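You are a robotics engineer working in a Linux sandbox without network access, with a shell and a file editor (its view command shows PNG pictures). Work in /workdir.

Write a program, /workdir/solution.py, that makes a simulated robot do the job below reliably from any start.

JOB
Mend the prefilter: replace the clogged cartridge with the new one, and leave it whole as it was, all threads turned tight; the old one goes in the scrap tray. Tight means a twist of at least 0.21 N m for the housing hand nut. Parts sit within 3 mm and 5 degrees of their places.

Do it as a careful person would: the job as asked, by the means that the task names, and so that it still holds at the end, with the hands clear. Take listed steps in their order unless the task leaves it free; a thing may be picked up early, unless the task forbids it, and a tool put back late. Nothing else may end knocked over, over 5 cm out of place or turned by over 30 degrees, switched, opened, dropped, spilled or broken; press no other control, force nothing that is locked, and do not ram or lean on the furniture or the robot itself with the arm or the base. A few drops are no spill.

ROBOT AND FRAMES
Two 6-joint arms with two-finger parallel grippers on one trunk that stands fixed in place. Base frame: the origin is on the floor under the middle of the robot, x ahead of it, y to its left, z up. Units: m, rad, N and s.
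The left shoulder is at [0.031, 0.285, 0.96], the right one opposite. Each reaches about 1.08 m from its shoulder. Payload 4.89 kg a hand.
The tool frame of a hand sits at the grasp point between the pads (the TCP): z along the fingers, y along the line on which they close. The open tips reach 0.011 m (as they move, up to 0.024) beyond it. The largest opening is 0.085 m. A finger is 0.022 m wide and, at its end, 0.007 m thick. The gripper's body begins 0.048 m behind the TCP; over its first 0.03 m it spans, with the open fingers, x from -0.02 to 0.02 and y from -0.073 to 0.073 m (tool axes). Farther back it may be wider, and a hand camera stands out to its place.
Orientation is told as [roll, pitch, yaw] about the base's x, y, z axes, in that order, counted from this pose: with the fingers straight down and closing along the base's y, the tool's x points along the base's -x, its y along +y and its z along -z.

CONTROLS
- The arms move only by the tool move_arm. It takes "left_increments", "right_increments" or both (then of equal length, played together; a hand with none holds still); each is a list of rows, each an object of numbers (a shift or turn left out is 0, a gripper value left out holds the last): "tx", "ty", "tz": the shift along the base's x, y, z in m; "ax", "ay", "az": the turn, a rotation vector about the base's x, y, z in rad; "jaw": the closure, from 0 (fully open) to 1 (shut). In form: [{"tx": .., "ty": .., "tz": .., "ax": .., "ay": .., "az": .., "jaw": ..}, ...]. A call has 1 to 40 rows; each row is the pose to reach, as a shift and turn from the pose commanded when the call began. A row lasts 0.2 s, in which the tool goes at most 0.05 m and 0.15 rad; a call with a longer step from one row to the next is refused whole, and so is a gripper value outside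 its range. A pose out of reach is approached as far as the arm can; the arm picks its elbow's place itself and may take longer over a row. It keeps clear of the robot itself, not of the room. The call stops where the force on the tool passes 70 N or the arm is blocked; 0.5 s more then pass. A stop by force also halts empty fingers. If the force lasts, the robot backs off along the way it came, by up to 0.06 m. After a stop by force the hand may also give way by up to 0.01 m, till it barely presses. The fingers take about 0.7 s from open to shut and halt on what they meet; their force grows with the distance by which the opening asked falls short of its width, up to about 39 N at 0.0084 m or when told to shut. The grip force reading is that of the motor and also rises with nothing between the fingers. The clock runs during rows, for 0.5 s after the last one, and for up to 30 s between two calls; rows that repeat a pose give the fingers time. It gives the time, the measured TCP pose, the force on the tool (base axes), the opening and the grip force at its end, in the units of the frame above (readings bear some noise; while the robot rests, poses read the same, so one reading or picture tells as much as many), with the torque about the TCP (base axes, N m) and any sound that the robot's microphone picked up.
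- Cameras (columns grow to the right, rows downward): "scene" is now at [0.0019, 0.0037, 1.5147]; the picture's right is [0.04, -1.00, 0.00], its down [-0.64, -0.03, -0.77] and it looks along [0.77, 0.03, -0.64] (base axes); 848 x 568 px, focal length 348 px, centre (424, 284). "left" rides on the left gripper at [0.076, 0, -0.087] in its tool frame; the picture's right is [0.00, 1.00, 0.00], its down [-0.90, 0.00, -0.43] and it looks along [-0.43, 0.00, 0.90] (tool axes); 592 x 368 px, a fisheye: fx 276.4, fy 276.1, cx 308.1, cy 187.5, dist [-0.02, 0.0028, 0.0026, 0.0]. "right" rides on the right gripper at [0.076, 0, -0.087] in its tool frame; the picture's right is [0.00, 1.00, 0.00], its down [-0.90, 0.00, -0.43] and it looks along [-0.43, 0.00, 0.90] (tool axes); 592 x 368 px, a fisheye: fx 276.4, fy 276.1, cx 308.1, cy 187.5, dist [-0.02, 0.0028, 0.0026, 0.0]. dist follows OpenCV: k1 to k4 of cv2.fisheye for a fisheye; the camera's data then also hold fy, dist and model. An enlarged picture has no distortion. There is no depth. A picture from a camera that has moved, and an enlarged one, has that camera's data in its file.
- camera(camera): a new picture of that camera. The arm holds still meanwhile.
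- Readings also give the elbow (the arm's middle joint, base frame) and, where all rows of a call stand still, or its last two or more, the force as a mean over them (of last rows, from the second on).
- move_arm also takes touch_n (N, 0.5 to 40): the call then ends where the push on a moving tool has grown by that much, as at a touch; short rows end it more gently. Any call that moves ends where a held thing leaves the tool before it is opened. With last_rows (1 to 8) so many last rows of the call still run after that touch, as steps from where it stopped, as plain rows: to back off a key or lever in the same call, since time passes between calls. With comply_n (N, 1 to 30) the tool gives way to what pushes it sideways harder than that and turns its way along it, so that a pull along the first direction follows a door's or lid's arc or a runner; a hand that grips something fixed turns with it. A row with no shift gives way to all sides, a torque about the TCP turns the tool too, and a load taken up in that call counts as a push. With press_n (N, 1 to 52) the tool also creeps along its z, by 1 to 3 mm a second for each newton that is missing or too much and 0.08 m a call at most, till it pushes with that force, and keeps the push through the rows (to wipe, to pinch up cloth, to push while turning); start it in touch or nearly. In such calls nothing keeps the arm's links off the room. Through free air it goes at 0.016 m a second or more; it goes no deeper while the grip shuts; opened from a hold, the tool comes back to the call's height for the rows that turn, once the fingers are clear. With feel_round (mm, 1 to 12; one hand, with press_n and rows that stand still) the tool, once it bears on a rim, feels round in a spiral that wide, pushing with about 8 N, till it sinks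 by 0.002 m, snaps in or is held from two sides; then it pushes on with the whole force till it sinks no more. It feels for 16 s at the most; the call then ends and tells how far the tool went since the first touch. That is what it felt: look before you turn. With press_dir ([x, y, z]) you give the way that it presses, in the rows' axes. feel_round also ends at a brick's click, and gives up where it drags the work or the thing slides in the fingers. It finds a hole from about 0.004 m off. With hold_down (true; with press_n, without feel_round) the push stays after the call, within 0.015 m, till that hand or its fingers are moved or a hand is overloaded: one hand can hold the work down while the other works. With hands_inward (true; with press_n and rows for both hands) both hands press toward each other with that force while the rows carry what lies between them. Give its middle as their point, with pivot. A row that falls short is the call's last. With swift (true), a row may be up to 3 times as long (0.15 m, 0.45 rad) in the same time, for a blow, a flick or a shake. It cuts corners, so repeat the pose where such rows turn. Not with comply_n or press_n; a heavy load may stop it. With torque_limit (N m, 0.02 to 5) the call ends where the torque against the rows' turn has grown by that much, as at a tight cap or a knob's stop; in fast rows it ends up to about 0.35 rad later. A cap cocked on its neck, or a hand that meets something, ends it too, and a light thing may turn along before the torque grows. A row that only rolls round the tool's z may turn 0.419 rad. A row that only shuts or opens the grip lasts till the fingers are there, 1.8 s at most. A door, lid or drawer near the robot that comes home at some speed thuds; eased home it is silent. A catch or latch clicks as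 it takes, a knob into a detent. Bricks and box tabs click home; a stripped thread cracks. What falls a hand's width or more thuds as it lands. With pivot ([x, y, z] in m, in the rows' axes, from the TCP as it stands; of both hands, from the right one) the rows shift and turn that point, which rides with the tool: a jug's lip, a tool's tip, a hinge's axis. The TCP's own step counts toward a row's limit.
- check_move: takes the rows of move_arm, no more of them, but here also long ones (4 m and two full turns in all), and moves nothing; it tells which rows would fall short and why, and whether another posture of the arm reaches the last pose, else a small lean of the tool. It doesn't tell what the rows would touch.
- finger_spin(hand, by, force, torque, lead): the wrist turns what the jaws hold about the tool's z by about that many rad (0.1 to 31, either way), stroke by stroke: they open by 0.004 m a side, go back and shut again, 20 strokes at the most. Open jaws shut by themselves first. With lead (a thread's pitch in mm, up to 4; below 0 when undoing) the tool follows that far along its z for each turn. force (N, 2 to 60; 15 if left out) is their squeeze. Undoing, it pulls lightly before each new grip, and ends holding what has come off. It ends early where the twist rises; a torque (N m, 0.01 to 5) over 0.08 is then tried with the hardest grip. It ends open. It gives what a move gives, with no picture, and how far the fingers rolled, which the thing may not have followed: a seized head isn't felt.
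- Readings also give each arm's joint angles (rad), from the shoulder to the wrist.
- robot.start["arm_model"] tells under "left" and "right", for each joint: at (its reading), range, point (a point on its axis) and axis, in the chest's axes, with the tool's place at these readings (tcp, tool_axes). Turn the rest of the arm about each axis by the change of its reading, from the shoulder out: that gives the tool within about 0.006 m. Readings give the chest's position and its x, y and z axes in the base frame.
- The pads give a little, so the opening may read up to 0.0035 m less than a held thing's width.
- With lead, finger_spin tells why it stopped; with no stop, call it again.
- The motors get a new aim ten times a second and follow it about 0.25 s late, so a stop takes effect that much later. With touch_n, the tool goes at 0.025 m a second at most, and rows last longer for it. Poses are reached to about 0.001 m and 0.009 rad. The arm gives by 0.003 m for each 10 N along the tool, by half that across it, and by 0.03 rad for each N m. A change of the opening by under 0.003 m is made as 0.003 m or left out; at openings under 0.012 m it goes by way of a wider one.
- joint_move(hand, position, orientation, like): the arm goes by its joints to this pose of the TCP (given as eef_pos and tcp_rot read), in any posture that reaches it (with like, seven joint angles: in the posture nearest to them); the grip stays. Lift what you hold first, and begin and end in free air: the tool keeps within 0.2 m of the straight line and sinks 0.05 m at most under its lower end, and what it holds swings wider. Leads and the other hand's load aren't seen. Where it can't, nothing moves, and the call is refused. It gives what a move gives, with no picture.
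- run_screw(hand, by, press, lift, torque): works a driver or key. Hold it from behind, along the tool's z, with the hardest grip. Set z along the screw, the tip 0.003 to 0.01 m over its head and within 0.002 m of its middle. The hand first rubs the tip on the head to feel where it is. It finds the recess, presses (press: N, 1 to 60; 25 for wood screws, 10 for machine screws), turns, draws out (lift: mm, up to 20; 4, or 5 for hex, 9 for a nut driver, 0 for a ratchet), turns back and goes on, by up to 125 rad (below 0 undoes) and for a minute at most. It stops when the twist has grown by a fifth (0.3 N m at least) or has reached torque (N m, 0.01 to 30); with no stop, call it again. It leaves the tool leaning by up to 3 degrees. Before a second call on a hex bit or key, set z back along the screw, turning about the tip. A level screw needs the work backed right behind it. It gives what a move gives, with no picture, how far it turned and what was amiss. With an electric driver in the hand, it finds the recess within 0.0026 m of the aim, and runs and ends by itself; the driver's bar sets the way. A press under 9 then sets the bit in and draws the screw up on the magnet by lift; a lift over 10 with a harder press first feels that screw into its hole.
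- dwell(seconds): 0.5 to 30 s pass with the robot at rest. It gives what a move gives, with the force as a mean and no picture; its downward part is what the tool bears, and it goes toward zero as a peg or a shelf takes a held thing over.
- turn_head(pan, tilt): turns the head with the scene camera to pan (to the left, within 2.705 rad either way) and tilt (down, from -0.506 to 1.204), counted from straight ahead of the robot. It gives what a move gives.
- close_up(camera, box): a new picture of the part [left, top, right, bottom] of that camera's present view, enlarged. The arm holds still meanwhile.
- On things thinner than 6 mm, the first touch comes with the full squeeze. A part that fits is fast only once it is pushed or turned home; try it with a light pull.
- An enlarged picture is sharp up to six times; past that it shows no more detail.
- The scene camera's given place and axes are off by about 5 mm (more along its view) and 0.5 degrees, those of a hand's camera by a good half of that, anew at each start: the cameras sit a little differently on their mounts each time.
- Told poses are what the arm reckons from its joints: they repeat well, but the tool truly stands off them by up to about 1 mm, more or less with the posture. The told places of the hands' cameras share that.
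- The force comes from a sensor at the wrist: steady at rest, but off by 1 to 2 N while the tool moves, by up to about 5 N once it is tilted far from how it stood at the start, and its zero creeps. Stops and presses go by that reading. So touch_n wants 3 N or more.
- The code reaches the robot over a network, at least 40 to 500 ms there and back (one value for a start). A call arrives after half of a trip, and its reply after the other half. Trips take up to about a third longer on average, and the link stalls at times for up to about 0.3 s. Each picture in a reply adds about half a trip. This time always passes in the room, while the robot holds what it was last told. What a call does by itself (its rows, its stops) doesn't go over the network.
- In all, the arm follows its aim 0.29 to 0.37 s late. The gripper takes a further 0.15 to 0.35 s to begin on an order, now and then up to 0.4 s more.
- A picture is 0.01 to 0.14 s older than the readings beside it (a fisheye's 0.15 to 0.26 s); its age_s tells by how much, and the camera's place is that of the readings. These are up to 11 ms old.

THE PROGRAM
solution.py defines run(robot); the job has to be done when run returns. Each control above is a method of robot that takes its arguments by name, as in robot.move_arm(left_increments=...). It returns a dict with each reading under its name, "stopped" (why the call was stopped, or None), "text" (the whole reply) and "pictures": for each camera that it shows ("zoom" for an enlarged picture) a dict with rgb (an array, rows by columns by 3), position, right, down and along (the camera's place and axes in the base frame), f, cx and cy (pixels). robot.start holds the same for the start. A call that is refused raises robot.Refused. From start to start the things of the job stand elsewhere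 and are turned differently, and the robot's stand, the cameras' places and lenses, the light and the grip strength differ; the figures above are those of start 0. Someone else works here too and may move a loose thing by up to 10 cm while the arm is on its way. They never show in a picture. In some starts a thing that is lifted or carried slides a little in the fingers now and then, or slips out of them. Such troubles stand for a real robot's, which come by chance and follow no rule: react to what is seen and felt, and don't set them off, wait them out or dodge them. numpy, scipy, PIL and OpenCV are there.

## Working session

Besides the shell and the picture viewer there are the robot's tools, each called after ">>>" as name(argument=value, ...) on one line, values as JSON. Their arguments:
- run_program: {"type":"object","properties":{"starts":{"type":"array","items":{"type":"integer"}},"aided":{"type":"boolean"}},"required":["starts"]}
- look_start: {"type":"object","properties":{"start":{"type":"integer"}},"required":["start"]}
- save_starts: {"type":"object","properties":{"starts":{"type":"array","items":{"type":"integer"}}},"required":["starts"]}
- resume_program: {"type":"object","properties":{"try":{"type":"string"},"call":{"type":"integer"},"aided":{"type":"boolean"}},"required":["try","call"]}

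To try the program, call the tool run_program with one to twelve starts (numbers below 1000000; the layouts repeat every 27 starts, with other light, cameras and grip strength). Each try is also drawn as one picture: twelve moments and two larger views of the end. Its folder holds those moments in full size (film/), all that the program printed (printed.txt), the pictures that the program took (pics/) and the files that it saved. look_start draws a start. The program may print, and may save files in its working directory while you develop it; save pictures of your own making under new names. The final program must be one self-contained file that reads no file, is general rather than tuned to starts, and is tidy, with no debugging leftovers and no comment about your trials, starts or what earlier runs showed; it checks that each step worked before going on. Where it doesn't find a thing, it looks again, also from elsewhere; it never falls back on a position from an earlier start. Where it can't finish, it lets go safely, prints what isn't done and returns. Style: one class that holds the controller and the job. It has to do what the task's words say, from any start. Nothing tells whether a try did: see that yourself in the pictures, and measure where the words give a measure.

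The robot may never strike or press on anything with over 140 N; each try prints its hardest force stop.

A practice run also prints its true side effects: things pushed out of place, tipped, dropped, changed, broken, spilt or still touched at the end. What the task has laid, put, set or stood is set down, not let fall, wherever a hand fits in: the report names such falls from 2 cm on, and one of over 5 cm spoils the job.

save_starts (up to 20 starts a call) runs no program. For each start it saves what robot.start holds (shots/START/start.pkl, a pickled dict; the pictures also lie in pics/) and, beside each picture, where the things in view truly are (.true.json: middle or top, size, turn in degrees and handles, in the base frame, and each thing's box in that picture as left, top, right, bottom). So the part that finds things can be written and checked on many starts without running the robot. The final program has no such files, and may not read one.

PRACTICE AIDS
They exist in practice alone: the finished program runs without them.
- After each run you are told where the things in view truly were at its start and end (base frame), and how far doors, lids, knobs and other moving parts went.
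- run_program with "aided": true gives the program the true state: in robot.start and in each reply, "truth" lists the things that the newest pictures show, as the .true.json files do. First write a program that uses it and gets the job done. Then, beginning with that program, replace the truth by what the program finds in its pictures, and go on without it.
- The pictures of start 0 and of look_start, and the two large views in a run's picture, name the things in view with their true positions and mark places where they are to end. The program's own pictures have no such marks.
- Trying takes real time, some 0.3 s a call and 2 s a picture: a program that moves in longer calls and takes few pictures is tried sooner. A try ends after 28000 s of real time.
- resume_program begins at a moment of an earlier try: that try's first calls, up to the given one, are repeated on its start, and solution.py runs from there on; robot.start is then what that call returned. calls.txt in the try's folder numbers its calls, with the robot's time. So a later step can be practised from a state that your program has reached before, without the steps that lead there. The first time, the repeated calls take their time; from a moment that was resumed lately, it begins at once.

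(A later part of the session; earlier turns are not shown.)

>>> run_program(starts=[0,1,2,3,4,5,6,7,8,9,10,11], aided=true)

```text
start 0: the program ran to its end; ended at 512 s after 231 calls; force stops 0; side effects: none; picture: runs/013_start0/film.png
truly, at the start (base frame, m): new cartridge middle [0.877, -0.168, 0.772], turned 56.0 degrees; filter housing middle [0.85, -0.01, 0.813], turned -90.0 degrees; housing hand nut middle [0.85, -0.01, 0.861], turned -90.0 degrees; scrap tray inside top [0.829, 0.178, 0.744], turned -6.0 degrees; scrap tray middle [0.829, 0.178, 0.755], turned -96.0 degrees
truly, at the end (base frame, m): new cartridge middle [0.85, -0.01, 0.806], turned 66.0 degrees; filter housing middle [0.85, -0.01, 0.813], turned -90.0 degrees; housing hand nut middle [0.85, -0.01, 0.861], turned 112.0 degrees; clogged cartridge middle [0.833, 0.181, 0.776], turned -79.0 degrees; scrap tray inside top [0.829, 0.178, 0.744], turned -6.0 degrees
w_down>regrip>set_jaws R p[0.8496,-0.0106,0.8844] r[0.007,0.002,3.03] F[0.1,-1.3,-0.3] Tz-0.02 w0.0296
#215 432.3 put_on>screw_down>sweep R p[0.8496,-0.0104,0.8833] r[0.003,0.002,-2.372] F[-0.7,-0.8,-0.7] Tz0.04 w0.0296
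#216 436.7 regrip>roll_to>sweep R p[0.8499,-0.0104,0.8836] r[0.002,0.002,3.026] F[0.3,-0.5,-0.5] Tz-0.01 w0.0443
#217 438.9 screw_down>regrip>set_jaws R p[0.8499,-0.0103,0.8833] r[0.003,0.002,3.026] F[0.8,-0.3,-0.5] Tz0.01 w0.0296
#218 443.1 put_on>screw_down>sweep R p[0.8498,-0.0104,0.8823] r[0.002,0.002,-2.373] F[0.4,-0.4,0.1] Tz0.01 w0.0296
#219 447.5 regrip>roll_to>sweep R p[0.8501,-0.0101,0.8816] r[0.004,-0.004,3.025] F[0.1,-1.1,0.0] Tz0.0 w0.0443
#220 448.8 screw_down>regrip>go R p[0.8502,-0.0102,0.8827] r[0.002,0.005,3.025] F[0.3,-0.4,-0.2] Tz-0.01 w0.0443
#221 450.4 screw_down>regrip>set_jaws R p[0.8496,-0.0104,0.8825] r[0.004,0.005,3.029] F[0.2,-0.5,-0.4] Tz0.04 w0.0296
#222 454.2 put_on>screw_down>sweep R p[0.8494,-0.0106,0.8814] r[0.0,0.003,-2.372] F[-0.6,-0.5,0.0] Tz0.03 w0.0296
#223 457.9 regrip>roll_to>sweep R p[0.8497,-0.0106,0.8819] r[0.0,0.003,1.827] F[-0.2,-0.8,-0.4] Tz-0.01 w0.0443
#224 459.3 screw_down>regrip>go R p[0.8499,-0.0099,0.881] r[-0.002,0.004,1.826] F[-0.5,-0.6,0.0] Tz0.0 w0.0443
#225 461.4 screw_down>regrip>set_jaws R p[0.8498,-0.0099,0.8812] r[0.0,0.004,1.826] F[-1.3,-1.0,0.0] Tz-0.01 w0.0315
#226 491.0 put_on>screw_down>tighten R p[0.8491,-0.0104,0.8796] r[0.0,-0.003,0.068] F[0.2,-1.0,-0.3] Tz0.01 w0.0473 STOP the twist at the wrist rose to the torque asked for ['fingers rolled: 5.62','strokes: 4','stopped: the twist at the wrist rose to the torque asked for']
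#227 504.1 put_on>screw_down>tighten R p[0.8493,-0.0104,0.8797] r[0.002,-0.003,0.023] F[-0.2,-0.9,-0.2] Tz-0.01 w0.0443 STOP the twist at the wrist rose to the torque asked for ['fingers rolled: 0.0','strokes: 2','stopped: the twist at the wrist rose to the torque asked for']
#228 505.7 stands_at>rise>go R p[0.8495,-0.0105,0.9111] r[0.002,-0.003,0.023] F[0.5,-0.8,-0.5] Tz-0.02 w0.0443
#229  inspect>close_look>look close_up {'camera': 'right','box': [243,147,367,261]}
     fit hand nut [0.8498, -0.0105, 0.8707] axis [0.0, 0.0] q 0.84 moved [-0.0, -0.1, -0.4] ERR [-0.2, -0.5, -0.3] tilt 0
Done: screw the hand nut tight
#230 507.5 travel>rise>go R p[0.849,-0.0105,0.923] r[0.002,-0.003,0.023] F[0.2,-0.5,-0.8] Tz-0.01 w0.0443
#231 511.9 rest>travel>go R p[0.5097,-0.3897,1.12] r[-0.004,-0.003,-0.002] F[0.3,-0.6,-0.9] Tz0.0 w0.0443
Done: take the hands clear

start 1: the program ran to its end; ended at 489 s after 230 calls; force stops 0; side effects: none; picture: runs/013_start1/film.png
truly, at the start (base frame, m): new cartridge middle [0.739, 0.08, 0.772], turned -155.0 degrees; filter housing middle [0.8, -0.01, 0.813], turned -90.0 degrees; housing hand nut middle [0.8, -0.01, 0.861], turned -90.0 degrees; scrap tray inside top [0.806, 0.257, 0.744], turned 12.0 degrees; scrap tray middle [0.806, 0.257, 0.755], turned -78.0 degrees
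truly, at the end (base frame, m): new cartridge middle [0.8, -0.01, 0.806], turned -151.0 degrees; filter housing middle [0.799, -0.01, 0.813], turned -82.0 degrees; housing hand nut middle [0.8, -0.01, 0.861], turned 111.0 degrees; clogged cartridge middle [0.808, 0.252, 0.776], turned -73.0 degrees; scrap tray inside top [0.806, 0.257, 0.744], turned 12.0 degrees
grip>roll_to>sweep R p[0.7996,-0.0096,0.8839] r[-0.005,0.002,3.056] F[0.2,-0.5,-0.4] Tz-0.01 w0.0444
#214 410.1 screw_down>regrip>set_jaws R p[0.7996,-0.0097,0.8839] r[-0.005,0.002,3.055] F[-0.1,-0.2,0.0] Tz-0.03 w0.0308
#215 413.8 put_on>screw_down>sweep R p[0.7997,-0.0098,0.8826] r[-0.002,0.005,-2.353] F[-0.1,-0.4,2.6] Tz0.02 w0.0308
#216 418.1 regrip>roll_to>sweep R p[0.8,-0.0096,0.8821] r[0.0,0.002,3.051] F[-0.4,0.0,-0.1] Tz0.0 w0.0444
#217 419.4 screw_down>regrip>go R p[0.8,-0.0099,0.8835] r[0.0,0.002,3.053] F[-0.2,-0.2,-0.3] Tz0.0 w0.0444
#218 421.3 screw_down>regrip>set_jaws R p[0.8001,-0.01,0.8835] r[0.002,0.002,3.053] F[-0.3,-0.4,0.0] Tz-0.01 w0.0299
#219 425.0 put_on>screw_down>sweep R p[0.7999,-0.0097,0.8823] r[0.0,0.003,-2.354] F[-0.3,0.3,-0.3] Tz-0.04 w0.0296
#220 429.3 regrip>roll_to>sweep R p[0.7998,-0.0098,0.8819] r[0.0,-0.002,3.05] F[-0.3,-0.2,-0.3] Tz-0.02 w0.0449
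#221 431.4 screw_down>regrip>set_jaws R p[0.7998,-0.0098,0.882] r[0.0,-0.002,3.05] F[0.4,-0.2,-0.6] Tz0.01 w0.0299
#222 435.1 put_on>screw_down>sweep R p[0.8001,-0.0094,0.8808] r[-0.003,0.0,-2.349] F[0.1,-0.7,-0.1] Tz-0.03 w0.0299
#223 438.8 regrip>roll_to>sweep R p[0.8001,-0.0096,0.8809] r[0.0,-0.002,1.85] F[0.0,-0.1,-0.7] Tz-0.03 w0.0449
#224 440.1 screw_down>regrip>set_jaws R p[0.7999,-0.0096,0.8809] r[0.002,-0.002,1.848] F[0.1,-0.3,-0.7] Tz-0.02 w0.0316
#225 469.2 put_on>screw_down>tighten R p[0.8,-0.0095,0.8793] r[-0.002,-0.004,0.059] F[-0.4,-0.4,-0.3] Tz-0.03 w0.0464 STOP the twist at the wrist rose to the torque asked for ['fingers rolled: 5.707','strokes: 4','stopped: the twist at the wrist rose to the torque asked for']
#226 481.7 put_on>screw_down>tighten R p[0.8002,-0.0095,0.8793] r[-0.002,-0.003,-0.003] F[-0.1,-0.6,-0.3] Tz-0.01 w0.0444 STOP the twist at the wrist rose to the torque asked for ['fingers rolled: 0.0','strokes: 2','stopped: the twist at the wrist rose to the torque asked for']
#227 483.2 stands_at>rise>go R p[0.8004,-0.0096,0.911] r[-0.002,-0.003,-0.003] F[-0.7,-0.3,-0.7] Tz-0.03 w0.0444
#228  inspect>close_look>look close_up {'camera': 'right','box': [243,145,368,260]}
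     fit hand nut [0.7994, -0.0097, 0.8707] axis [0.0, 0.0] q 0.84 moved [-0.3, 0.0, -0.2] ERR [-0.6, 0.3, -0.3] tilt 0
Done: screw the hand nut tight
#229 484.9 travel>rise>go R p[0.8,-0.0096,0.9233] r[0.0,-0.003,-0.003] F[-0.2,-0.3,-1.4] Tz-0.03 w0.0444
#230 489.0 rest>travel>go R p[0.5103,-0.3901,1.1198] r[0.0,-0.003,-0.003] F[0.4,-0.6,-0.6] Tz-0.03 w0.0444
Done: take the hands clear

start 2: the program ran to its end; ended at 529 s after 228 calls; force stops 0; side effects: none; picture: runs/013_start2/film.png
truly, at the start (base frame, m): new cartridge middle [0.928, -0.109, 0.772], turned -105.0 degrees; filter housing middle [0.85, 0.09, 0.813], turned -90.0 degrees; housing hand nut middle [0.85, 0.09, 0.861], turned -90.0 degrees; scrap tray inside top [0.933, 0.272, 0.744], turned -4.0 degrees
truly, at the end (base frame, m): new cartridge middle [0.85, 0.09, 0.806], turned -92.0 degrees; filter housing middle [0.849, 0.09, 0.813], turned -90.0 degrees; housing hand nut middle [0.85, 0.09, 0.861], turned 102.0 degrees; clogged cartridge middle [0.938, 0.277, 0.776], turned -77.0 degrees; scrap tray inside top [0.933, 0.272, 0.744], turned -4.0 degrees
.3,0.2,2.5] Tz0.02 w0.0296
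#211 445.1 regrip>roll_to>sweep L p[0.8497,0.0903,0.8828] r[0.0,0.002,2.461] F[0.1,0.2,-0.4] Tz0.01 w0.0444
#212 446.6 screw_down>regrip>go L p[0.8494,0.0902,0.8837] r[0.0,0.002,2.459] F[0.3,-0.3,-0.3] Tz0.0 w0.0444
#213 448.1 screw_down>regrip>set_jaws L p[0.8494,0.091,0.8836] r[0.0,0.002,2.459] F[0.2,-0.6,0.1] Tz0.04 w0.0296
#214 451.9 put_on>screw_down>sweep L p[0.8492,0.0904,0.8824] r[-0.003,0.0,-2.946] F[-0.2,-2.5,-0.4] Tz0.02 w0.0296
#215 456.4 regrip>roll_to>sweep L p[0.8492,0.0906,0.8824] r[0.001,-0.002,2.47] F[0.1,0.3,-0.2] Tz0.01 w0.0444
#216 458.1 screw_down>regrip>set_jaws L p[0.8494,0.0909,0.8824] r[0.001,-0.002,2.468] F[1.1,1.3,-0.2] Tz0.03 w0.0296
#217 461.9 put_on>screw_down>sweep L p[0.8493,0.0903,0.8816] r[0.0,-0.002,-2.939] F[0.5,-2.9,0.1] Tz0.04 w0.0296
#218 466.4 regrip>roll_to>sweep L p[0.8495,0.091,0.8812] r[0.002,0.0,2.466] F[0.2,0.5,0.0] Tz0.02 w0.0444
#219 468.7 screw_down>regrip>set_jaws L p[0.8494,0.0909,0.8813] r[0.002,-0.002,2.468] F[-0.5,0.0,-0.3] Tz-0.01 w0.0296
#220 473.4 put_on>screw_down>sweep L p[0.8493,0.0902,0.8803] r[0.0,-0.002,-2.936] F[0.6,-3.1,-0.4] Tz0.06 w0.0296
#221 477.2 regrip>roll_to>sweep L p[0.8495,0.0907,0.8804] r[0.0,-0.004,1.267] F[0.1,-0.2,0.3] Tz0.01 w0.0444
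#222 478.9 screw_down>regrip>set_jaws L p[0.8501,0.0906,0.8807] r[-0.002,-0.004,1.266] F[3.3,-1.1,-0.1] Tz0.01 w0.0316
#223 508.1 put_on>screw_down>tighten L p[0.8502,0.0903,0.8791] r[0.002,-0.003,-0.119] F[0.2,-0.2,-0.3] Tz0.01 w0.0472 STOP the twist at the wrist rose to the torque asked for ['fingers rolled: 5.236','strokes: 4','stopped: the twist at the wrist rose to the torque asked for']
#224 521.1 put_on>screw_down>tighten L p[0.8503,0.0903,0.8793] r[0.0,-0.005,-0.161] F[0.2,0.4,-0.1] Tz0.01 w0.0444 STOP the twist at the wrist rose to the torque asked for ['fingers rolled: 0.0','strokes: 2','stopped: the twist at the wrist rose to the torque asked for']
#225 522.8 stands_at>rise>go L p[0.8502,0.0901,0.9106] r[0.0,-0.005,-0.161] F[0.6,-0.2,-0.5] Tz0.0 w0.0444
#226  inspect>close_look>look close_up {'camera': 'left','box': [246,146,369,259]}
     fit hand nut [0.8498, 0.0907, 0.8695] axis [0.0, 0.0] q 0.83 moved [0.2, 0.2, -1.0] ERR [-0.2, 0.7, -1.5] tilt 0
Done: screw the hand nut tight
#227 524.9 travel>rise>go L p[0.8501,0.0904,0.9225] r[0.0,-0.005,-0.161] F[0.0,-0.2,-0.3] Tz0.01 w0.0444
#228 529.1 rest>travel>go L p[0.51,0.3895,1.1191] r[0.003,0.002,-0.004] F[0.1,-0.2,0.0] Tz0.0 w0.0444
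Done: take the hands clear

start 3: the program ran to its end; ended at 526 s after 234 calls; force stops 0; side effects: none; picture: runs/013_start3/film.png
truly, at the start (base frame, m): new cartridge middle [0.747, -0.111, 0.772], turned -158.0 degrees; filter housing middle [0.85, -0.06, 0.813], turned -90.0 degrees; housing hand nut middle [0.85, -0.06, 0.861], turned -90.0 degrees; scrap tray inside top [0.853, 0.174, 0.744], turned 21.0 degrees
truly, at the end (base frame, m): new cartridge middle [0.85, -0.06, 0.806], turned -168.0 degrees; filter housing middle [0.85, -0.06, 0.813], turned -90.0 degrees; housing hand nut middle [0.85, -0.06, 0.861], turned 32.0 degrees; clogged cartridge middle [0.861, 0.163, 0.776], turned -80.0 degrees; scrap tray inside top [0.853, 0.174, 0.744], turned 21.0 degrees
2] F[-0.3,0.2,-0.7] Tz0.0 w0.0444
#217 444.2 screw_down>regrip>set_jaws R p[0.8496,-0.0599,0.8844] r[0.0,-0.002,2.972] F[0.4,1.4,-0.1] Tz0.03 w0.0303
#218 447.9 put_on>screw_down>sweep R p[0.85,-0.0597,0.8835] r[-0.004,0.0,-2.439] F[3.4,1.1,0.3] Tz0.05 w0.0297
#219 452.7 regrip>roll_to>sweep R p[0.8491,-0.06,0.8834] r[0.0,-0.002,2.984] F[-0.1,0.3,-0.2] Tz0.0 w0.0444
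#220 454.1 screw_down>regrip>go R p[0.8504,-0.0601,0.8832] r[0.0,-0.002,2.974] F[-0.4,0.3,-0.5] Tz0.01 w0.0444
#221 456.3 screw_down>regrip>set_jaws R p[0.8504,-0.0601,0.8834] r[0.002,-0.002,2.969] F[-0.2,0.5,-0.1] Tz0.03 w0.0309
#222 460.1 put_on>screw_down>sweep R p[0.8501,-0.0596,0.8823] r[-0.002,0.006,-2.433] F[0.1,-0.4,-0.1] Tz0.02 w0.0303
#223 464.4 regrip>roll_to>sweep R p[0.8499,-0.0597,0.8819] r[0.0,0.0,2.978] F[-0.1,0.2,-0.5] Tz0.01 w0.0444
#224 465.8 screw_down>regrip>go R p[0.8498,-0.0597,0.8833] r[0.0,0.0,2.967] F[0.3,0.4,-0.8] Tz0.0 w0.0444
#225 467.2 screw_down>regrip>set_jaws R p[0.8497,-0.0598,0.8833] r[0.0,0.0,2.967] F[-0.1,-1.1,-0.2] Tz0.0 w0.0312
#226 470.9 put_on>screw_down>sweep R p[0.8498,-0.0598,0.8823] r[0.0,0.0,-2.433] F[-0.3,0.3,-0.5] Tz0.01 w0.0312
#227 474.9 regrip>roll_to>sweep R p[0.8498,-0.0599,0.8821] r[-0.002,0.0,1.775] F[-0.1,0.7,-0.5] Tz0.0 w0.0441
#228 477.1 screw_down>regrip>set_jaws R p[0.8498,-0.0599,0.8821] r[-0.002,0.0,1.773] F[0.1,0.3,-0.6] Tz-0.02 w0.0297
#229 505.5 put_on>screw_down>tighten R p[0.8498,-0.0598,0.8802] r[0.0,-0.004,0.234] F[0.1,0.4,-0.4] Tz0.0 w0.0444 STOP the twist at the wrist rose to the torque asked for ['fingers rolled: 5.672','strokes: 4','stopped: the twist at the wrist rose to the torque asked for']
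#230 518.8 put_on>screw_down>tighten R p[0.8499,-0.0598,0.8803] r[0.0,-0.004,0.19] F[0.1,0.4,-0.2] Tz0.0 w0.0444 STOP the twist at the wrist rose to the torque asked for ['fingers rolled: 0.0','strokes: 2','stopped: the twist at the wrist rose to the torque asked for']
#231 520.3 stands_at>rise>go R p[0.8499,-0.06,0.9114] r[0.0,-0.004,0.19] F[-0.3,0.2,-0.9] Tz0.0 w0.0444
#232  inspect>close_look>look close_up {'camera': 'right','box': [243,146,366,259]}
     fit hand nut [0.8502, -0.0596, 0.8711] axis [0.0, 0.0] q 0.82 moved [0.3, 0.2, -0.4] ERR [0.2, 0.4, 0.1] tilt 0
Done: screw the hand nut tight
#233 522.2 travel>rise>go R p[0.8502,-0.0597,0.9232] r[0.0,-0.004,0.19] F[0.2,0.5,-0.9] Tz-0.01 w0.0444
#234 526.3 rest>travel>go R p[0.5096,-0.3899,1.1199] r[0.004,0.004,0.004] F[-0.3,0.4,-0.6] Tz-0.01 w0.0444
Done: take the hands clear

start 4: the program ran to its end; ended at 524 s after 228 calls; force stops 0; side effects: none; picture: runs/013_start4/film.png
truly, at the start (base frame, m): new cartridge middle [0.853, -0.268, 0.772], turned 123.0 degrees; filter housing middle [0.75, -0.06, 0.813], turned -90.0 degrees; housing hand nut middle [0.75, -0.06, 0.861], turned -90.0 degrees; scrap tray inside top [0.733, 0.195, 0.744], turned 37.0 degrees; scrap tray middle [0.733, 0.195, 0.755], turned -53.0 degrees
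truly, at the end (base frame, m): new cartridge middle [0.751, -0.06, 0.806], turned 139.0 degrees; filter housing middle [0.75, -0.059, 0.813], turned -86.0 degrees; housing hand nut middle [0.75, -0.06, 0.861], turned 122.0 degrees; clogged cartridge middle [0.74, 0.195, 0.776], turned -70.0 degrees; scrap tray inside top [0.733, 0.195, 0.744], turned 37.0 degrees
0299
#211 441.3 regrip>roll_to>sweep R p[0.7497,-0.0605,0.8837] r[-0.004,0.005,3.016] F[-0.6,0.3,-0.1] Tz0.01 w0.0447
#212 443.6 screw_down>regrip>set_jaws R p[0.7497,-0.0605,0.8838] r[-0.004,0.005,3.016] F[-0.2,0.6,0.1] Tz0.02 w0.0307
#213 447.4 put_on>screw_down>sweep R p[0.7499,-0.0606,0.8826] r[-0.004,0.003,-2.389] F[-0.3,0.2,-0.2] Tz0.03 w0.0307
#214 451.8 regrip>roll_to>sweep R p[0.75,-0.0605,0.8828] r[-0.004,0.004,3.011] F[-0.2,0.3,-0.2] Tz0.0 w0.0445
#215 453.9 screw_down>regrip>set_jaws R p[0.7499,-0.0606,0.8829] r[-0.004,0.004,3.011] F[-0.1,-0.5,0.6] Tz0.04 w0.0312
#216 457.8 put_on>screw_down>sweep R p[0.75,-0.0606,0.8817] r[-0.003,0.003,-2.393] F[0.5,0.9,0.1] Tz0.0 w0.0312
#217 462.2 regrip>roll_to>sweep R p[0.7499,-0.0606,0.8812] r[0.002,0.003,3.002] F[0.2,0.2,0.0] Tz0.01 w0.0439
#218 463.6 screw_down>regrip>go R p[0.7498,-0.0606,0.8825] r[-0.009,0.002,3.011] F[0.1,0.0,-0.3] Tz0.02 w0.0439
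#219 465.3 screw_down>regrip>set_jaws R p[0.7498,-0.0606,0.8825] r[-0.007,0.002,3.011] F[-0.2,0.0,0.1] Tz0.0 w0.0317
#220 469.5 put_on>screw_down>sweep R p[0.75,-0.0607,0.8812] r[-0.009,0.0,-2.391] F[-0.4,0.1,0.2] Tz0.0 w0.0317
#221 473.4 regrip>roll_to>sweep R p[0.7498,-0.0607,0.8811] r[-0.004,0.0,1.805] F[0.0,0.0,0.0] Tz0.01 w0.0445
#222 475.0 screw_down>regrip>set_jaws R p[0.7499,-0.0607,0.8812] r[-0.004,0.0,1.806] F[0.2,0.1,0.4] Tz0.03 w0.0299
#223 503.5 put_on>screw_down>tighten R p[0.7502,-0.0605,0.8796] r[-0.007,-0.005,0.242] F[0.0,0.1,-0.3] Tz0.01 w0.0445 STOP the twist at the wrist rose to the torque asked for ['fingers rolled: 5.655','strokes: 4','stopped: the twist at the wrist rose to the torque asked for']
#224 516.1 put_on>screw_down>tighten R p[0.7502,-0.0606,0.8796] r[-0.002,-0.005,0.182] F[-0.1,0.4,-0.1] Tz0.02 w0.0445 STOP the twist at the wrist rose to the torque asked for ['fingers rolled: 0.0','strokes: 2','stopped: the twist at the wrist rose to the torque asked for']
#225 517.8 stands_at>rise>go R p[0.7499,-0.0605,0.9109] r[-0.002,-0.005,0.182] F[0.0,0.6,-0.2] Tz0.0 w0.0445
#226  inspect>close_look>look close_up {'camera': 'right','box': [242,147,365,260]}
     fit hand nut [0.7498, -0.0604, 0.8703] axis [0.0, 0.0] q 0.85 moved [-0.0, 0.2, -0.6] ERR [-0.2, -0.4, -0.7] tilt 0
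Done: screw the hand nut tight
#227 519.8 travel>rise>go R p[0.7499,-0.0606,0.9226] r[-0.002,-0.005,0.182] F[0.3,0.5,-0.3] Tz0.0 w0.0445
#228 523.9 rest>travel>go R p[0.5096,-0.39,1.1202] r[-0.004,0.0,0.005] F[-0.1,0.6,0.1] Tz0.0 w0.0445
Done: take the hands clear

start 5: the program ran to its end; ended at 405 s after 220 calls; force stops 0; side effects: cf bell on the floor; picture: runs/013_start5/film.png
truly, at the start (base frame, m): new cartridge middle [0.759, 0.202, 0.772], turned 114.0 degrees; filter housing middle [0.85, 0.09, 0.813], turned -90.0 degrees; housing hand nut middle [0.85, 0.09, 0.861], turned -90.0 degrees; scrap tray inside top [0.812, 0.357, 0.744], turned -29.0 degrees; scrap tray middle [0.812, 0.357, 0.755], turned -119.0 degrees
truly, at the end (base frame, m): new cartridge middle [0.849, 0.09, 0.806], turned 109.0 degrees; filter housing middle [0.311, 0.053, 0.039], turned 73.0 degrees; housing hand nut middle [0.75, 0.09, 0.749], turned 131.0 degrees; clogged cartridge middle [0.817, 0.357, 0.776], turned -76.0 degrees; scrap tray inside top [0.812, 0.357, 0.744], turned -29.0 degrees
ints>overview>look close_up {'camera': 'scene','box': [171,224,598,348]}
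     tray True [0.819, 0.357, 0.77] [0.133, 0.159] [0.812, 0.357, 0.755] pipes [0.02, -1.0, 0.0]
     match hand nut [0.7453, 0.0895, 0.7591] [0.0, 0.0, 1.0] score 0.97 err [-4.7, -0.5, 0.1]
#209  inspect>close_look>look close_up {'camera': 'scene','box': [367,284,417,334]}
     fit hand nut [0.7504, 0.0902, 0.7591] axis [0.0, 0.0] q 0.82 moved [5.2, 0.6, 0.0] ERR [0.4, 0.2, 0.1] tilt 0
     match hand nut [0.7504, 0.0902, 0.7591] [0.0, 0.0, 1.0] score 0.85 err [0.4, 0.2, 0.1]
     match housing [0.6583, -0.4115, 0.8181] [0.0, 0.0, 1.0] score 0.00 err [347.3, -464.5, 740.1]
     match clogged cartridge [0.8353, 0.3625, 0.8081] [0.0, 0.0, 1.0] score 0.70 err [18.3, 5.5, 0.1]
#210  inspect>close_look>look close_up {'camera': 'scene','box': [263,247,313,297]}
     fit clogged cartridge [0.8193, 0.3557, 0.8081] axis [0.0, 0.0] q 0.76 moved [-16.0, -6.9, 0.0] ERR [2.3, -1.3, 0.1] tilt 0
     match clogged cartridge [0.8193, 0.3557, 0.8081] [0.0, 0.0, 1.0] score 0.69 err [2.3, -1.3, 0.1]
#211 389.8 viewpoints>travel>go L p[0.6504,0.3395,1.0401] r[0.005,-0.194,0.002] F[0.2,0.1,0.3] Tz0.02 w0.0161
#212  survey>viewpoints>look camera {'camera': 'left'}
     match housing [0.6583, -0.3815, 0.8181] [0.0, 0.0, 1.0] score 0.00 err [347.3, -434.5, 740.1]
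#213 392.3 viewpoints>travel>go L p[0.6501,0.1394,1.0399] r[-0.002,-0.201,0.005] F[0.3,-0.3,0.0] Tz0.04 w0.0161
#214  survey>viewpoints>look camera {'camera': 'left'}
     match housing [0.6583, -0.4595, 0.8181] [0.0, 0.0, 1.0] score 0.00 err [347.3, -512.5, 740.1]
#215 395.5 rest>travel>go L p[0.5102,0.3899,1.1203] r[-0.002,-0.005,-0.002] F[-0.2,-0.3,-0.1] Tz0.0 w0.0161
#216 398.4 viewpoints>travel>go R p[0.6509,-0.1602,1.0396] r[0.007,-0.199,-0.002] F[-0.3,0.3,0.0] Tz-0.01 w0.0852
#217  survey>viewpoints>look camera {'camera': 'right'}
     match housing [0.6583, -0.4595, 0.8181] [0.0, 0.0, 1.0] score 0.00 err [347.3, -512.5, 740.1]
#218 401.0 viewpoints>travel>go R p[0.6498,0.0391,1.0405] r[-0.004,-0.197,-0.002] F[0.4,-0.3,1.4] Tz0.02 w0.0852
#219  survey>viewpoints>look camera {'camera': 'right'}
     match housing [0.6583, -0.4595, 0.8181] [0.0, 0.0, 1.0] score 0.00 err [347.3, -512.5, 740.1]
#220 405.2 rest>travel>go R p[0.5097,-0.39,1.1205] r[0.005,-0.007,0.002] F[-0.4,1.1,0.6] Tz-0.01 w0.0852
Could not yet put the housing back: the housing is not to be seen
Not done: put the housing back; screw the hand nut tight
Done: take the hands clear

start 6: the program ran to its end; ended at 485 s after 225 calls; force stops 0; side effects: none; picture: runs/013_start6/film.png
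truly, at the start (base frame, m): new cartridge middle [0.635, -0.037, 0.772], turned 38.0 degrees; filter housing middle [0.75, -0.01, 0.813], turned -90.0 degrees; housing hand nut middle [0.75, -0.01, 0.861], turned -90.0 degrees; scrap tray inside top [0.748, 0.191, 0.744], turned -8.0 degrees; scrap tray middle [0.748, 0.191, 0.755], turned -98.0 degrees
truly, at the end (base frame, m): new cartridge middle [0.75, -0.01, 0.806], turned 34.0 degrees; filter housing middle [0.75, -0.01, 0.813], turned -90.0 degrees; housing hand nut middle [0.75, -0.01, 0.861], turned 120.0 degrees; clogged cartridge middle [0.751, 0.194, 0.776], turned -79.0 degrees; scrap tray inside top [0.748, 0.191, 0.744], turned -8.0 degrees
0.02 w0.0311
#208 403.9 regrip>roll_to>sweep R p[0.75,-0.0103,0.8835] r[-0.001,-0.003,3.075] F[0.4,-0.6,-0.3] Tz-0.02 w0.044
#209 405.2 screw_down>regrip>go R p[0.7498,-0.0102,0.8846] r[-0.002,0.005,3.073] F[0.3,-0.6,-0.4] Tz-0.01 w0.044
#210 407.2 screw_down>regrip>set_jaws R p[0.7499,-0.01,0.8847] r[-0.002,0.005,3.066] F[0.6,0.1,0.0] Tz-0.01 w0.0308
#211 410.9 put_on>screw_down>sweep R p[0.7498,-0.0101,0.8835] r[0.0,0.005,-2.332] F[0.9,-0.7,-0.2] Tz0.01 w0.0308
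#212 415.3 regrip>roll_to>sweep R p[0.7497,-0.0102,0.8835] r[0.0,0.003,3.067] F[0.3,-0.5,0.2] Tz-0.02 w0.0445
#213 416.8 screw_down>regrip>set_jaws R p[0.7497,-0.01,0.8836] r[0.0,0.003,3.067] F[0.3,-0.2,0.1] Tz0.01 w0.0297
#214 420.5 put_on>screw_down>sweep R p[0.7497,-0.0101,0.8824] r[0.0,0.002,-2.335] F[0.4,-0.5,0.7] Tz0.02 w0.0297
#215 424.8 regrip>roll_to>sweep R p[0.7498,-0.0102,0.8825] r[-0.004,0.004,3.072] F[0.3,-1.1,-0.3] Tz-0.03 w0.0445
#216 426.9 screw_down>regrip>set_jaws R p[0.7498,-0.01,0.8827] r[-0.006,0.004,3.072] F[0.3,-0.2,-0.2] Tz0.01 w0.0305
#217 430.6 put_on>screw_down>sweep R p[0.75,-0.0102,0.8817] r[-0.004,0.003,-2.325] F[0.3,0.8,0.2] Tz0.01 w0.03
#218 434.4 regrip>roll_to>sweep R p[0.7501,-0.0103,0.8814] r[0.0,0.003,1.862] F[1.1,-1.2,0.6] Tz0.0 w0.044
#219 436.6 screw_down>regrip>set_jaws R p[0.7501,-0.0104,0.8816] r[0.0,0.003,1.862] F[0.2,-0.8,0.7] Tz0.0 w0.0311
#220 464.9 put_on>screw_down>tighten R p[0.7497,-0.01,0.8798] r[-0.002,-0.005,0.199] F[0.4,-0.7,0.1] Tz-0.02 w0.0465 STOP the twist at the wrist rose to the torque asked for ['fingers rolled: 5.498','strokes: 4','stopped: the twist at the wrist rose to the torque asked for']
#221 477.9 put_on>screw_down>tighten R p[0.7498,-0.0101,0.8797] r[0.002,-0.007,0.157] F[-0.1,-0.4,0.3] Tz-0.02 w0.0445 STOP the twist at the wrist rose to the torque asked for ['fingers rolled: 0.0','strokes: 2','stopped: the twist at the wrist rose to the torque asked for']
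#222 479.4 stands_at>rise>go R p[0.7501,-0.0102,0.9114] r[0.002,-0.007,0.157] F[0.3,-0.8,-0.2] Tz-0.02 w0.0445
#223  inspect>close_look>look close_up {'camera': 'right','box': [242,146,366,260]}
     fit hand nut [0.75, -0.0098, 0.8708] axis [0.0, 0.0] q 0.82 moved [0.1, 0.2, -0.3] ERR [-0.0, 0.2, -0.2] tilt 0
Done: screw the hand nut tight
#224 481.1 travel>rise>go R p[0.7498,-0.0102,0.9232] r[0.002,-0.007,0.157] F[0.8,-0.9,-0.3] Tz-0.04 w0.0445
#225 485.2 rest>travel>go R p[0.5104,-0.39,1.1194] r[-0.002,0.004,0.002] F[0.7,-0.9,0.2] Tz0.0 w0.0445
Done: take the hands clear

start 7: the program ran to its end; ended at 365 s after 243 calls; force stops 0; side effects: cf new on the floor; picture: runs/013_start7/film.png
truly, at the start (base frame, m): new cartridge middle [0.768, -0.201, 0.772], turned -41.0 degrees; filter housing middle [0.75, -0.06, 0.813], turned -90.0 degrees; housing hand nut middle [0.75, -0.06, 0.861], turned -90.0 degrees; scrap tray inside top [0.743, 0.18, 0.744], turned -32.0 degrees; scrap tray middle [0.743, 0.18, 0.755], turned -122.0 degrees
truly, at the end (base frame, m): new cartridge middle [0.545, 0.359, 0.021], turned -180.0 degrees; filter housing middle [0.654, 0.048, 0.779], turned -79.0 degrees; housing hand nut middle [0.658, -0.184, 0.749], turned 126.0 degrees; clogged cartridge middle [0.749, 0.182, 0.776], turned -69.0 degrees; scrap tray inside top [0.743, 0.18, 0.744], turned -32.0 degrees
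[0.55,-0.3098,1.0405] r[0.002,-0.197,0.0] F[0.4,-1.5,-0.1] Tz0.04 w0.016
#234  survey>viewpoints>look camera {'camera': 'right'}
     match new cartridge [0.8432, -0.2577, 0.8045] [0.0, 0.0, 1.0] score 0.44 err [298.2, -616.7, 756.5]
#235  inspect>close_look>look close_up {'camera': 'right','box': [302,208,368,276]}
     fit new cartridge [0.8587, -0.2543, 0.8045] axis [0.0, 0.0] q 0.21 moved [15.4, 3.4, 0.0] ERR [313.7, -613.3, 756.5] tilt 90
     match new cartridge [0.8162, -0.2637, 0.8045] [0.0, 0.0, 1.0] score 0.42 err [271.2, -622.7, 756.5]
#236  inspect>close_look>look close_up {'camera': 'right','box': [298,196,367,267]}
     fit new cartridge [0.8404, -0.2561, 0.8045] axis [0.0, 0.0] q 0.19 moved [24.1, 7.6, 0.0] ERR [295.4, -615.1, 756.5] tilt 90
     match new cartridge [0.8462, -0.3567, 0.8045] [0.0, 0.0, 1.0] score 0.39 err [301.2, -715.7, 756.5]
#237  inspect>close_look>look close_up {'camera': 'right','box': [247,209,313,276]}
     fit new cartridge [0.8654, -0.3602, 0.8045] axis [0.0, 0.0] q 0.24 moved [19.2, -3.4, 0.0] ERR [320.4, -719.2, 756.5] tilt 90
#238 360.6 viewpoints>travel>go R p[0.5498,-0.1099,1.0408] r[0.002,-0.197,0.0] F[0.6,-1.4,-0.1] Tz0.04 w0.016
#239  survey>viewpoints>look camera {'camera': 'right'}
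     match new cartridge [0.8462, -0.1557, 0.8045] [0.0, 0.0, 1.0] score 0.40 err [301.2, -514.7, 756.5]
#240  inspect>close_look>look close_up {'camera': 'right','box': [248,209,314,276]}
     fit new cartridge [0.8564, -0.1594, 0.8045] axis [0.0, 0.0] q 0.25 moved [10.1, -3.7, 0.0] ERR [311.4, -518.4, 756.5] tilt 90
     match new cartridge [0.8162, -0.1497, 0.8045] [0.0, 0.0, 1.0] score 0.39 err [271.2, -508.7, 756.5]
#241  inspect>close_look>look close_up {'camera': 'right','box': [248,196,318,268]}
     fit new cartridge [0.8396, -0.1583, 0.8045] axis [0.0, 0.0] q 0.17 moved [23.4, -8.6, 0.0] ERR [294.6, -517.3, 756.5] tilt 90
     match new cartridge [0.9692, -0.0987, 0.8045] [0.0, 0.0, 1.0] score 0.37 err [424.2, -457.7, 756.5]
#242  inspect>close_look>look close_up {'camera': 'right','box': [283,253,340,307]}
     fit new cartridge [0.9813, -0.0857, 0.8045] axis [0.0, 0.0] q 0.32 moved [12.1, 13.0, 0.0] ERR [436.3, -444.7, 756.5] tilt 90
#243 364.9 rest>travel>go R p[0.5106,-0.3896,1.1202] r[-0.005,-0.004,0.002] F[-0.3,-0.2,0.1] Tz0.01 w0.016
Could not yet fit the new cartridge: the new cartridge is not to be seen
Not done: fit the new cartridge; put the housing back; screw the hand nut tight
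Done: take the hands clear

start 8: the program ran to its end; ended at 524 s after 246 calls; force stops 0; side effects: none; picture: runs/013_start8/film.png
truly, at the start (base frame, m): new cartridge middle [0.716, -0.097, 0.772], turned 122.0 degrees; filter housing middle [0.8, 0.04, 0.813], turned -90.0 degrees; housing hand nut middle [0.8, 0.04, 0.861], turned -90.0 degrees; scrap tray inside top [0.831, 0.29, 0.744], turned 8.0 degrees; scrap tray middle [0.831, 0.29, 0.755], turned -82.0 degrees
truly, at the end (base frame, m): new cartridge middle [0.8, 0.04, 0.806], turned 127.0 degrees; filter housing middle [0.799, 0.04, 0.813], turned -91.0 degrees; housing hand nut middle [0.8, 0.04, 0.861], turned 44.0 degrees; clogged cartridge middle [0.839, 0.295, 0.776], turned -72.0 degrees; scrap tray inside top [0.831, 0.29, 0.744], turned 8.0 degrees
,-0.002,-3.013] F[4.0,-0.2,1.4] Tz0.03 w0.03
#229 444.1 regrip>roll_to>sweep L p[0.7994,0.0406,0.8835] r[-0.004,-0.002,2.39] F[0.3,0.0,0.1] Tz0.0 w0.0447
#230 445.4 screw_down>regrip>go L p[0.8003,0.0405,0.8834] r[0.004,0.005,2.388] F[0.2,0.3,0.1] Tz-0.01 w0.0447
#231 447.3 screw_down>regrip>set_jaws L p[0.8002,0.0405,0.8835] r[0.004,0.005,2.388] F[-0.5,-0.2,0.2] Tz0.01 w0.0307
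#232 451.1 put_on>screw_down>sweep L p[0.8003,0.0406,0.8825] r[0.002,0.002,-3.016] F[0.3,-0.4,0.4] Tz0.02 w0.0307
#233 455.4 regrip>roll_to>sweep L p[0.8002,0.0409,0.8825] r[0.009,0.002,2.395] F[0.3,0.6,0.2] Tz0.0 w0.0445
#234 457.5 screw_down>regrip>set_jaws L p[0.8001,0.0408,0.8827] r[0.009,0.0,2.395] F[0.1,-0.2,0.3] Tz0.03 w0.0312
#235 461.3 put_on>screw_down>sweep L p[0.7999,0.0406,0.8815] r[0.005,-0.002,-3.003] F[0.3,-0.2,-0.3] Tz-0.01 w0.0312
#236 465.6 regrip>roll_to>sweep L p[0.8006,0.0411,0.8817] r[0.007,-0.002,2.384] F[0.7,-0.1,0.0] Tz0.0 w0.044
#237 467.1 screw_down>regrip>set_jaws L p[0.8003,0.0407,0.8818] r[0.007,-0.002,2.382] F[-0.9,-1.5,0.6] Tz-0.01 w0.0315
#238 470.9 put_on>screw_down>sweep L p[0.8003,0.0409,0.8807] r[0.007,-0.002,-3.016] F[0.0,0.2,0.3] Tz-0.02 w0.0315
#239 474.6 regrip>roll_to>sweep L p[0.8002,0.041,0.8806] r[0.005,-0.002,1.19] F[0.3,-0.3,0.4] Tz0.0 w0.0445
#240 476.1 screw_down>regrip>set_jaws L p[0.8004,0.0408,0.8807] r[0.004,-0.002,1.19] F[1.2,-0.5,0.3] Tz0.02 w0.03
#241 504.1 put_on>screw_down>tighten L p[0.8001,0.0405,0.8794] r[0.0,0.004,-0.353] F[0.5,0.3,0.2] Tz0.0 w0.0445 STOP the twist at the wrist rose to the torque asked for ['fingers rolled: 5.568','strokes: 4','stopped: the twist at the wrist rose to the torque asked for']
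#242 516.8 put_on>screw_down>tighten L p[0.8003,0.0405,0.8795] r[0.0,0.0,-0.398] F[0.4,0.0,0.2] Tz0.0 w0.0445 STOP the twist at the wrist rose to the torque asked for ['fingers rolled: 0.0','strokes: 2','stopped: the twist at the wrist rose to the torque asked for']
#243 518.4 stands_at>rise>go L p[0.8002,0.0409,0.9111] r[0.0,0.0,-0.398] F[0.4,0.1,-0.1] Tz0.0 w0.0445
#244  inspect>close_look>look close_up {'camera': 'left','box': [251,150,366,256]}
     fit hand nut [0.8003, 0.0411, 0.8706] axis [0.0, 0.0] q 0.83 moved [0.3, 0.2, -0.2] ERR [0.3, 1.1, -0.4] tilt 0
Done: screw the hand nut tight
#245 520.1 travel>rise>go L p[0.8,0.0406,0.9228] r[0.0,0.0,-0.398] F[0.7,0.2,-0.1] Tz0.0 w0.0445
#246 524.2 rest>travel>go L p[0.5099,0.39,1.1194] r[-0.002,-0.003,-0.002] F[0.7,0.5,-0.4] Tz0.01 w0.0445
Done: take the hands clear

start 9: the program ran to its end; ended at 541 s after 251 calls; force stops 0; side effects: none; picture: runs/013_start9/film.png
truly, at the start (base frame, m): new cartridge middle [0.808, -0.11, 0.772], turned 34.0 degrees; filter housing middle [0.85, 0.04, 0.813], turned -90.0 degrees; housing hand nut middle [0.85, 0.04, 0.861], turned -90.0 degrees; scrap tray inside top [0.816, 0.192, 0.744], turned 16.0 degrees; scrap tray middle [0.816, 0.192, 0.755], turned -74.0 degrees
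truly, at the end (base frame, m): new cartridge middle [0.85, 0.04, 0.806], turned 41.0 degrees; filter housing middle [0.851, 0.04, 0.813], turned -90.0 degrees; housing hand nut middle [0.85, 0.04, 0.861], turned 41.0 degrees; clogged cartridge middle [0.82, 0.191, 0.776], turned -89.0 degrees; scrap tray inside top [0.816, 0.192, 0.744], turned 16.0 degrees
-2.997] F[-0.2,-0.3,2.4] Tz0.02 w0.03
#234 459.5 regrip>roll_to>sweep L p[0.85,0.0398,0.8823] r[0.002,0.002,2.41] F[-0.1,-0.2,0.1] Tz0.0 w0.0444
#235 460.8 screw_down>regrip>go L p[0.85,0.0397,0.8844] r[0.002,0.002,2.4] F[0.4,0.1,0.3] Tz0.0 w0.0444
#236 462.9 screw_down>regrip>set_jaws L p[0.8499,0.0396,0.8845] r[0.002,0.002,2.4] F[0.1,0.0,0.4] Tz0.02 w0.03
#237 466.6 put_on>screw_down>sweep L p[0.8501,0.0399,0.8834] r[0.0,0.0,-2.999] F[-0.4,-0.2,0.2] Tz0.02 w0.03
#238 471.0 regrip>roll_to>sweep L p[0.8505,0.0398,0.8835] r[0.0,-0.002,2.406] F[0.3,0.3,0.0] Tz0.0 w0.0447
#239 472.5 screw_down>regrip>set_jaws L p[0.8503,0.0395,0.8837] r[0.0,-0.002,2.406] F[-0.8,-1.0,0.5] Tz0.03 w0.0309
#240 476.3 put_on>screw_down>sweep L p[0.8502,0.0398,0.8825] r[-0.003,0.003,-2.995] F[-0.3,-1.2,0.3] Tz0.01 w0.0309
#241 480.6 regrip>roll_to>sweep L p[0.8505,0.0399,0.8818] r[-0.002,-0.004,2.404] F[-0.2,-0.3,0.5] Tz0.01 w0.0444
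#242 482.7 screw_down>regrip>set_jaws L p[0.8503,0.0397,0.882] r[0.0,-0.002,2.404] F[-1.1,-1.3,1.0] Tz0.05 w0.0315
#243 486.5 put_on>screw_down>sweep L p[0.8503,0.04,0.8808] r[0.0,-0.002,-2.997] F[0.3,-0.4,0.4] Tz-0.01 w0.0315
#244 490.2 regrip>roll_to>sweep L p[0.8505,0.0397,0.8813] r[-0.002,-0.003,1.208] F[0.0,0.4,0.1] Tz0.01 w0.0441
#245 492.2 screw_down>regrip>set_jaws L p[0.8498,0.0399,0.8813] r[0.0,-0.004,1.206] F[-3.5,1.1,0.7] Tz0.01 w0.0297
#246 520.1 put_on>screw_down>tighten L p[0.8501,0.0401,0.8796] r[0.0,-0.01,-0.424] F[0.1,-0.1,-0.2] Tz0.02 w0.0444 STOP the twist at the wrist rose to the torque asked for ['fingers rolled: 5.585','strokes: 4','stopped: the twist at the wrist rose to the torque asked for']
#247 533.0 put_on>screw_down>tighten L p[0.8501,0.04,0.8795] r[0.002,-0.011,-0.454] F[-0.1,-0.1,0.1] Tz0.01 w0.0444 STOP the twist at the wrist rose to the torque asked for ['fingers rolled: 0.0','strokes: 2','stopped: the twist at the wrist rose to the torque asked for']
#248 534.5 stands_at>rise>go L p[0.8497,0.0398,0.9111] r[0.002,-0.011,-0.454] F[0.5,0.2,0.2] Tz0.01 w0.0444
#249  inspect>close_look>look close_up {'camera': 'left','box': [253,151,365,255]}
     fit hand nut [0.8505, 0.0398, 0.8707] axis [0.0, 0.0] q 0.80 moved [0.3, -0.0, -0.3] ERR [0.5, -0.2, -0.3] tilt 0
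Done: screw the hand nut tight
#250 536.4 travel>rise>go L p[0.8498,0.0398,0.9226] r[0.002,-0.011,-0.454] F[0.5,-0.1,0.0] Tz0.01 w0.0444
#251 540.7 rest>travel>go L p[0.5099,0.3902,1.1203] r[-0.002,-0.002,0.0] F[0.9,-0.4,0.0] Tz-0.01 w0.0444
Done: take the hands clear

start 10: the program ran to its end; ended at 552 s after 230 calls; force stops 0; side effects: none; picture: runs/013_start10/film.png
truly, at the start (base frame, m): new cartridge middle [0.713, -0.21, 0.772], turned 43.0 degrees; filter housing middle [0.8, -0.11, 0.813], turned -90.0 degrees; housing hand nut middle [0.8, -0.11, 0.861], turned -90.0 degrees; scrap tray inside top [0.782, 0.143, 0.744], turned -5.0 degrees
truly, at the end (base frame, m): new cartridge middle [0.8, -0.11, 0.806], turned 48.0 degrees; filter housing middle [0.8, -0.11, 0.813], turned -90.0 degrees; housing hand nut middle [0.8, -0.11, 0.861], turned 73.0 degrees; clogged cartridge middle [0.784, 0.145, 0.776], turned -74.0 degrees; scrap tray inside top [0.782, 0.143, 0.744], turned -5.0 degrees
01,0.8843] r[-0.003,0.0,-2.475] F[0.6,-0.1,3.2] Tz0.03 w0.03
#213 466.8 regrip>roll_to>sweep R p[0.8001,-0.1095,0.8828] r[0.0,-0.001,2.934] F[0.6,0.7,0.3] Tz0.03 w0.0448
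#214 468.3 screw_down>regrip>go R p[0.8,-0.1103,0.8847] r[-0.002,0.0,2.923] F[0.3,0.4,-0.1] Tz0.01 w0.0448
#215 470.0 screw_down>regrip>set_jaws R p[0.8,-0.1099,0.8848] r[-0.002,0.0,2.923] F[0.9,2.4,0.2] Tz0.03 w0.0308
#216 473.9 put_on>screw_down>sweep R p[0.8002,-0.11,0.8839] r[-0.002,0.005,-2.476] F[1.3,3.5,0.2] Tz0.04 w0.0308
#217 478.5 regrip>roll_to>sweep R p[0.8002,-0.1102,0.8834] r[-0.003,0.0,2.932] F[0.2,0.2,0.3] Tz0.02 w0.0445
#218 480.8 screw_down>regrip>set_jaws R p[0.8003,-0.11,0.8835] r[-0.003,0.0,2.93] F[0.5,0.4,0.3] Tz0.01 w0.0311
#219 485.2 put_on>screw_down>sweep R p[0.8004,-0.1099,0.8827] r[-0.005,0.002,-2.475] F[0.8,3.1,0.3] Tz0.03 w0.0311
#220 489.6 regrip>roll_to>sweep R p[0.8004,-0.11,0.8827] r[-0.002,0.0,2.932] F[0.4,0.4,0.3] Tz0.0 w0.044
#221 491.8 screw_down>regrip>set_jaws R p[0.8004,-0.11,0.8828] r[-0.002,0.0,2.93] F[0.2,0.7,0.6] Tz0.0 w0.0316
#222 496.5 put_on>screw_down>sweep R p[0.8002,-0.11,0.8815] r[-0.003,0.002,-2.472] F[0.9,3.1,0.1] Tz0.04 w0.0316
#223 500.7 regrip>roll_to>sweep R p[0.8001,-0.1105,0.8814] r[0.0,0.0,1.73] F[0.3,0.8,-0.1] Tz0.0 w0.0445
#224 503.0 screw_down>regrip>set_jaws R p[0.8001,-0.1105,0.8815] r[0.0,0.002,1.731] F[0.6,0.3,-0.2] Tz0.01 w0.0297
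#225 531.5 put_on>screw_down>tighten R p[0.8,-0.11,0.8799] r[-0.002,-0.005,0.133] F[0.3,0.7,0.0] Tz-0.01 w0.0445 STOP the twist at the wrist rose to the torque asked for ['fingers rolled: 5.55','strokes: 4','stopped: the twist at the wrist rose to the torque asked for']
#226 543.9 put_on>screw_down>tighten R p[0.8002,-0.11,0.88] r[0.0,-0.007,0.104] F[0.4,0.8,-0.1] Tz0.0 w0.0445 STOP the twist at the wrist rose to the torque asked for ['fingers rolled: 0.0','strokes: 2','stopped: the twist at the wrist rose to the torque asked for']
#227 545.6 stands_at>rise>go R p[0.8003,-0.1098,0.9113] r[0.0,-0.007,0.103] F[0.4,0.4,-0.5] Tz-0.02 w0.0445
#228  inspect>close_look>look close_up {'camera': 'right','box': [242,146,367,260]}
     fit hand nut [0.8001, -0.1099, 0.8714] axis [0.0, 0.0] q 0.85 moved [0.0, 0.0, 0.0] ERR [0.1, 0.1, 0.4] tilt 0
Done: screw the hand nut tight
#229 547.8 travel>rise>go R p[0.8003,-0.1098,0.9237] r[0.0,-0.007,0.103] F[0.4,1.0,-0.3] Tz-0.01 w0.0445
#230 551.7 rest>travel>go R p[0.51,-0.3902,1.1198] r[-0.004,0.002,0.004] F[0.6,0.8,-0.2] Tz0.01 w0.0445
Done: take the hands clear

start 11: the program ran to its end; ended at 142 s after 81 calls; force stops 1, the hardest at 94 N; side effects: none; picture: runs/013_start11/film.png
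truly, at the start (base frame, m): new cartridge middle [0.725, -0.097, 0.772], turned 163.0 degrees; filter housing middle [0.8, 0.04, 0.813], turned -90.0 degrees; housing hand nut middle [0.8, 0.04, 0.861], turned -90.0 degrees; scrap tray inside top [0.76, 0.211, 0.744], turned 21.0 degrees
truly, at the end (base frame, m): new cartridge middle [0.725, -0.097, 0.772], turned 163.0 degrees; filter housing middle [0.799, 0.04, 0.813], turned -71.0 degrees; housing hand nut middle [0.8, 0.04, 0.862], turned -81.0 degrees; scrap tray inside top [0.76, 0.211, 0.744], turned 21.0 degrees
401, 0.8569] axis [0.0, 0.0] q 0.61 moved [-5.2, -0.7, -0.1] ERR [-4.0, 0.1, 4.9] tilt 0
     match housing [0.795, 0.0401, 0.8569] [0.0, 0.0, 1.0] score 0.80 err [-4.0, 0.1, 4.9]
#70 116.9 take_off>approach>set_jaws R p[0.5103,-0.3898,1.1204] r[-0.001,0.004,-0.003] F[-1.1,-0.5,-0.2] Tz0.01 w0.0763 ['stops so far: 1,the hardest at 94 N']
#71 121.4 approach>travel>go R p[0.7946,0.0401,0.9241] r[0.0,-0.377,0.56] F[-0.8,0.6,1.9] Tz-0.05 w0.0763 ['stops so far: 1,the hardest at 94 N']
#72 123.1 approach>descend>feel_to R p[0.7956,0.0403,0.9086] r[0.0,-0.377,0.56] F[-0.3,1.0,1.2] Tz-0.05 w0.0763 ['stops so far: 1,the hardest at 94 N']
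#73  inspect>close_look>look close_up {'camera': 'right','box': [214,47,376,221]}
     fit housing [0.7997, 0.0406, 0.8524] axis [0.0, 0.0] q 0.68 moved [4.7, 0.5, -4.5] ERR [0.7, 0.6, 0.4] tilt 0
#74 125.7 take_off>approach>go R p[0.7996,0.0403,0.9092] r[-0.005,-0.384,0.562] F[0.3,1.0,1.3] Tz-0.03 w0.0763 ['stops so far: 1,the hardest at 94 N']
#75 129.6 approach>descend>feel_to R p[0.7994,0.0403,0.8404] r[-0.005,-0.384,0.562] F[0.1,1.7,1.4] Tz-0.06 w0.0763 ['stops so far: 1,the hardest at 94 N']
#76  inspect>close_look>look close_up {'camera': 'right','box': [187,96,391,317]}
     fit housing [0.7994, 0.0404, 0.8526] axis [0.0, 0.0] q 0.63 moved [-0.3, -0.2, 0.3] ERR [0.4, 0.4, 0.6] tilt 0
#77 131.7 take_off>approach>go R p[0.8003,0.0412,0.8406] r[0.0,-0.377,0.56] F[-0.9,2.2,2.1] Tz-0.11 w0.0763 ['stops so far: 1,the hardest at 94 N']
#78 133.9 take_off>lift>set_jaws R p[0.8005,0.0408,0.8413] r[0.0,-0.378,0.558] F[0.1,-1.7,1.2] Tz-0.1 w0.0576 ['stops so far: 1,the hardest at 94 N']
#79 135.9 lift>rise>go R p[0.7999,0.0417,0.9437] r[0.004,-0.382,0.558] F[-0.5,1.3,1.1] Tz-0.07 w0.0 STOP stopped in row 5 (right hand): the held thing left the tool; the commanded pose is now the ['stops so far: 1,the hardest at 94 N']
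Could not yet take the housing off: the right arm was stopped: stopped in row 5 (right hand): the held thing left the tool; the commanded pose is now the measured one
Not done: take the housing off; put the clogged cartridge in the scrap tray; fit the new cartridge; put the housing back; screw the hand nut tight
#80 137.4 let_go>set_jaws R p[0.8,0.0417,0.9436] r[0.004,-0.382,0.558] F[-0.3,1.0,1.0] Tz-0.06 w0.016 ['stops so far: 1,the hardest at 94 N']
#81 141.9 rest>travel>go R p[0.5095,-0.3897,1.1201] r[0.002,0.0,-0.002] F[-0.1,-0.3,-0.3] Tz0.01 w0.016 ['stops so far: 1,the hardest at 94 N']
Done: take the hands clear
```

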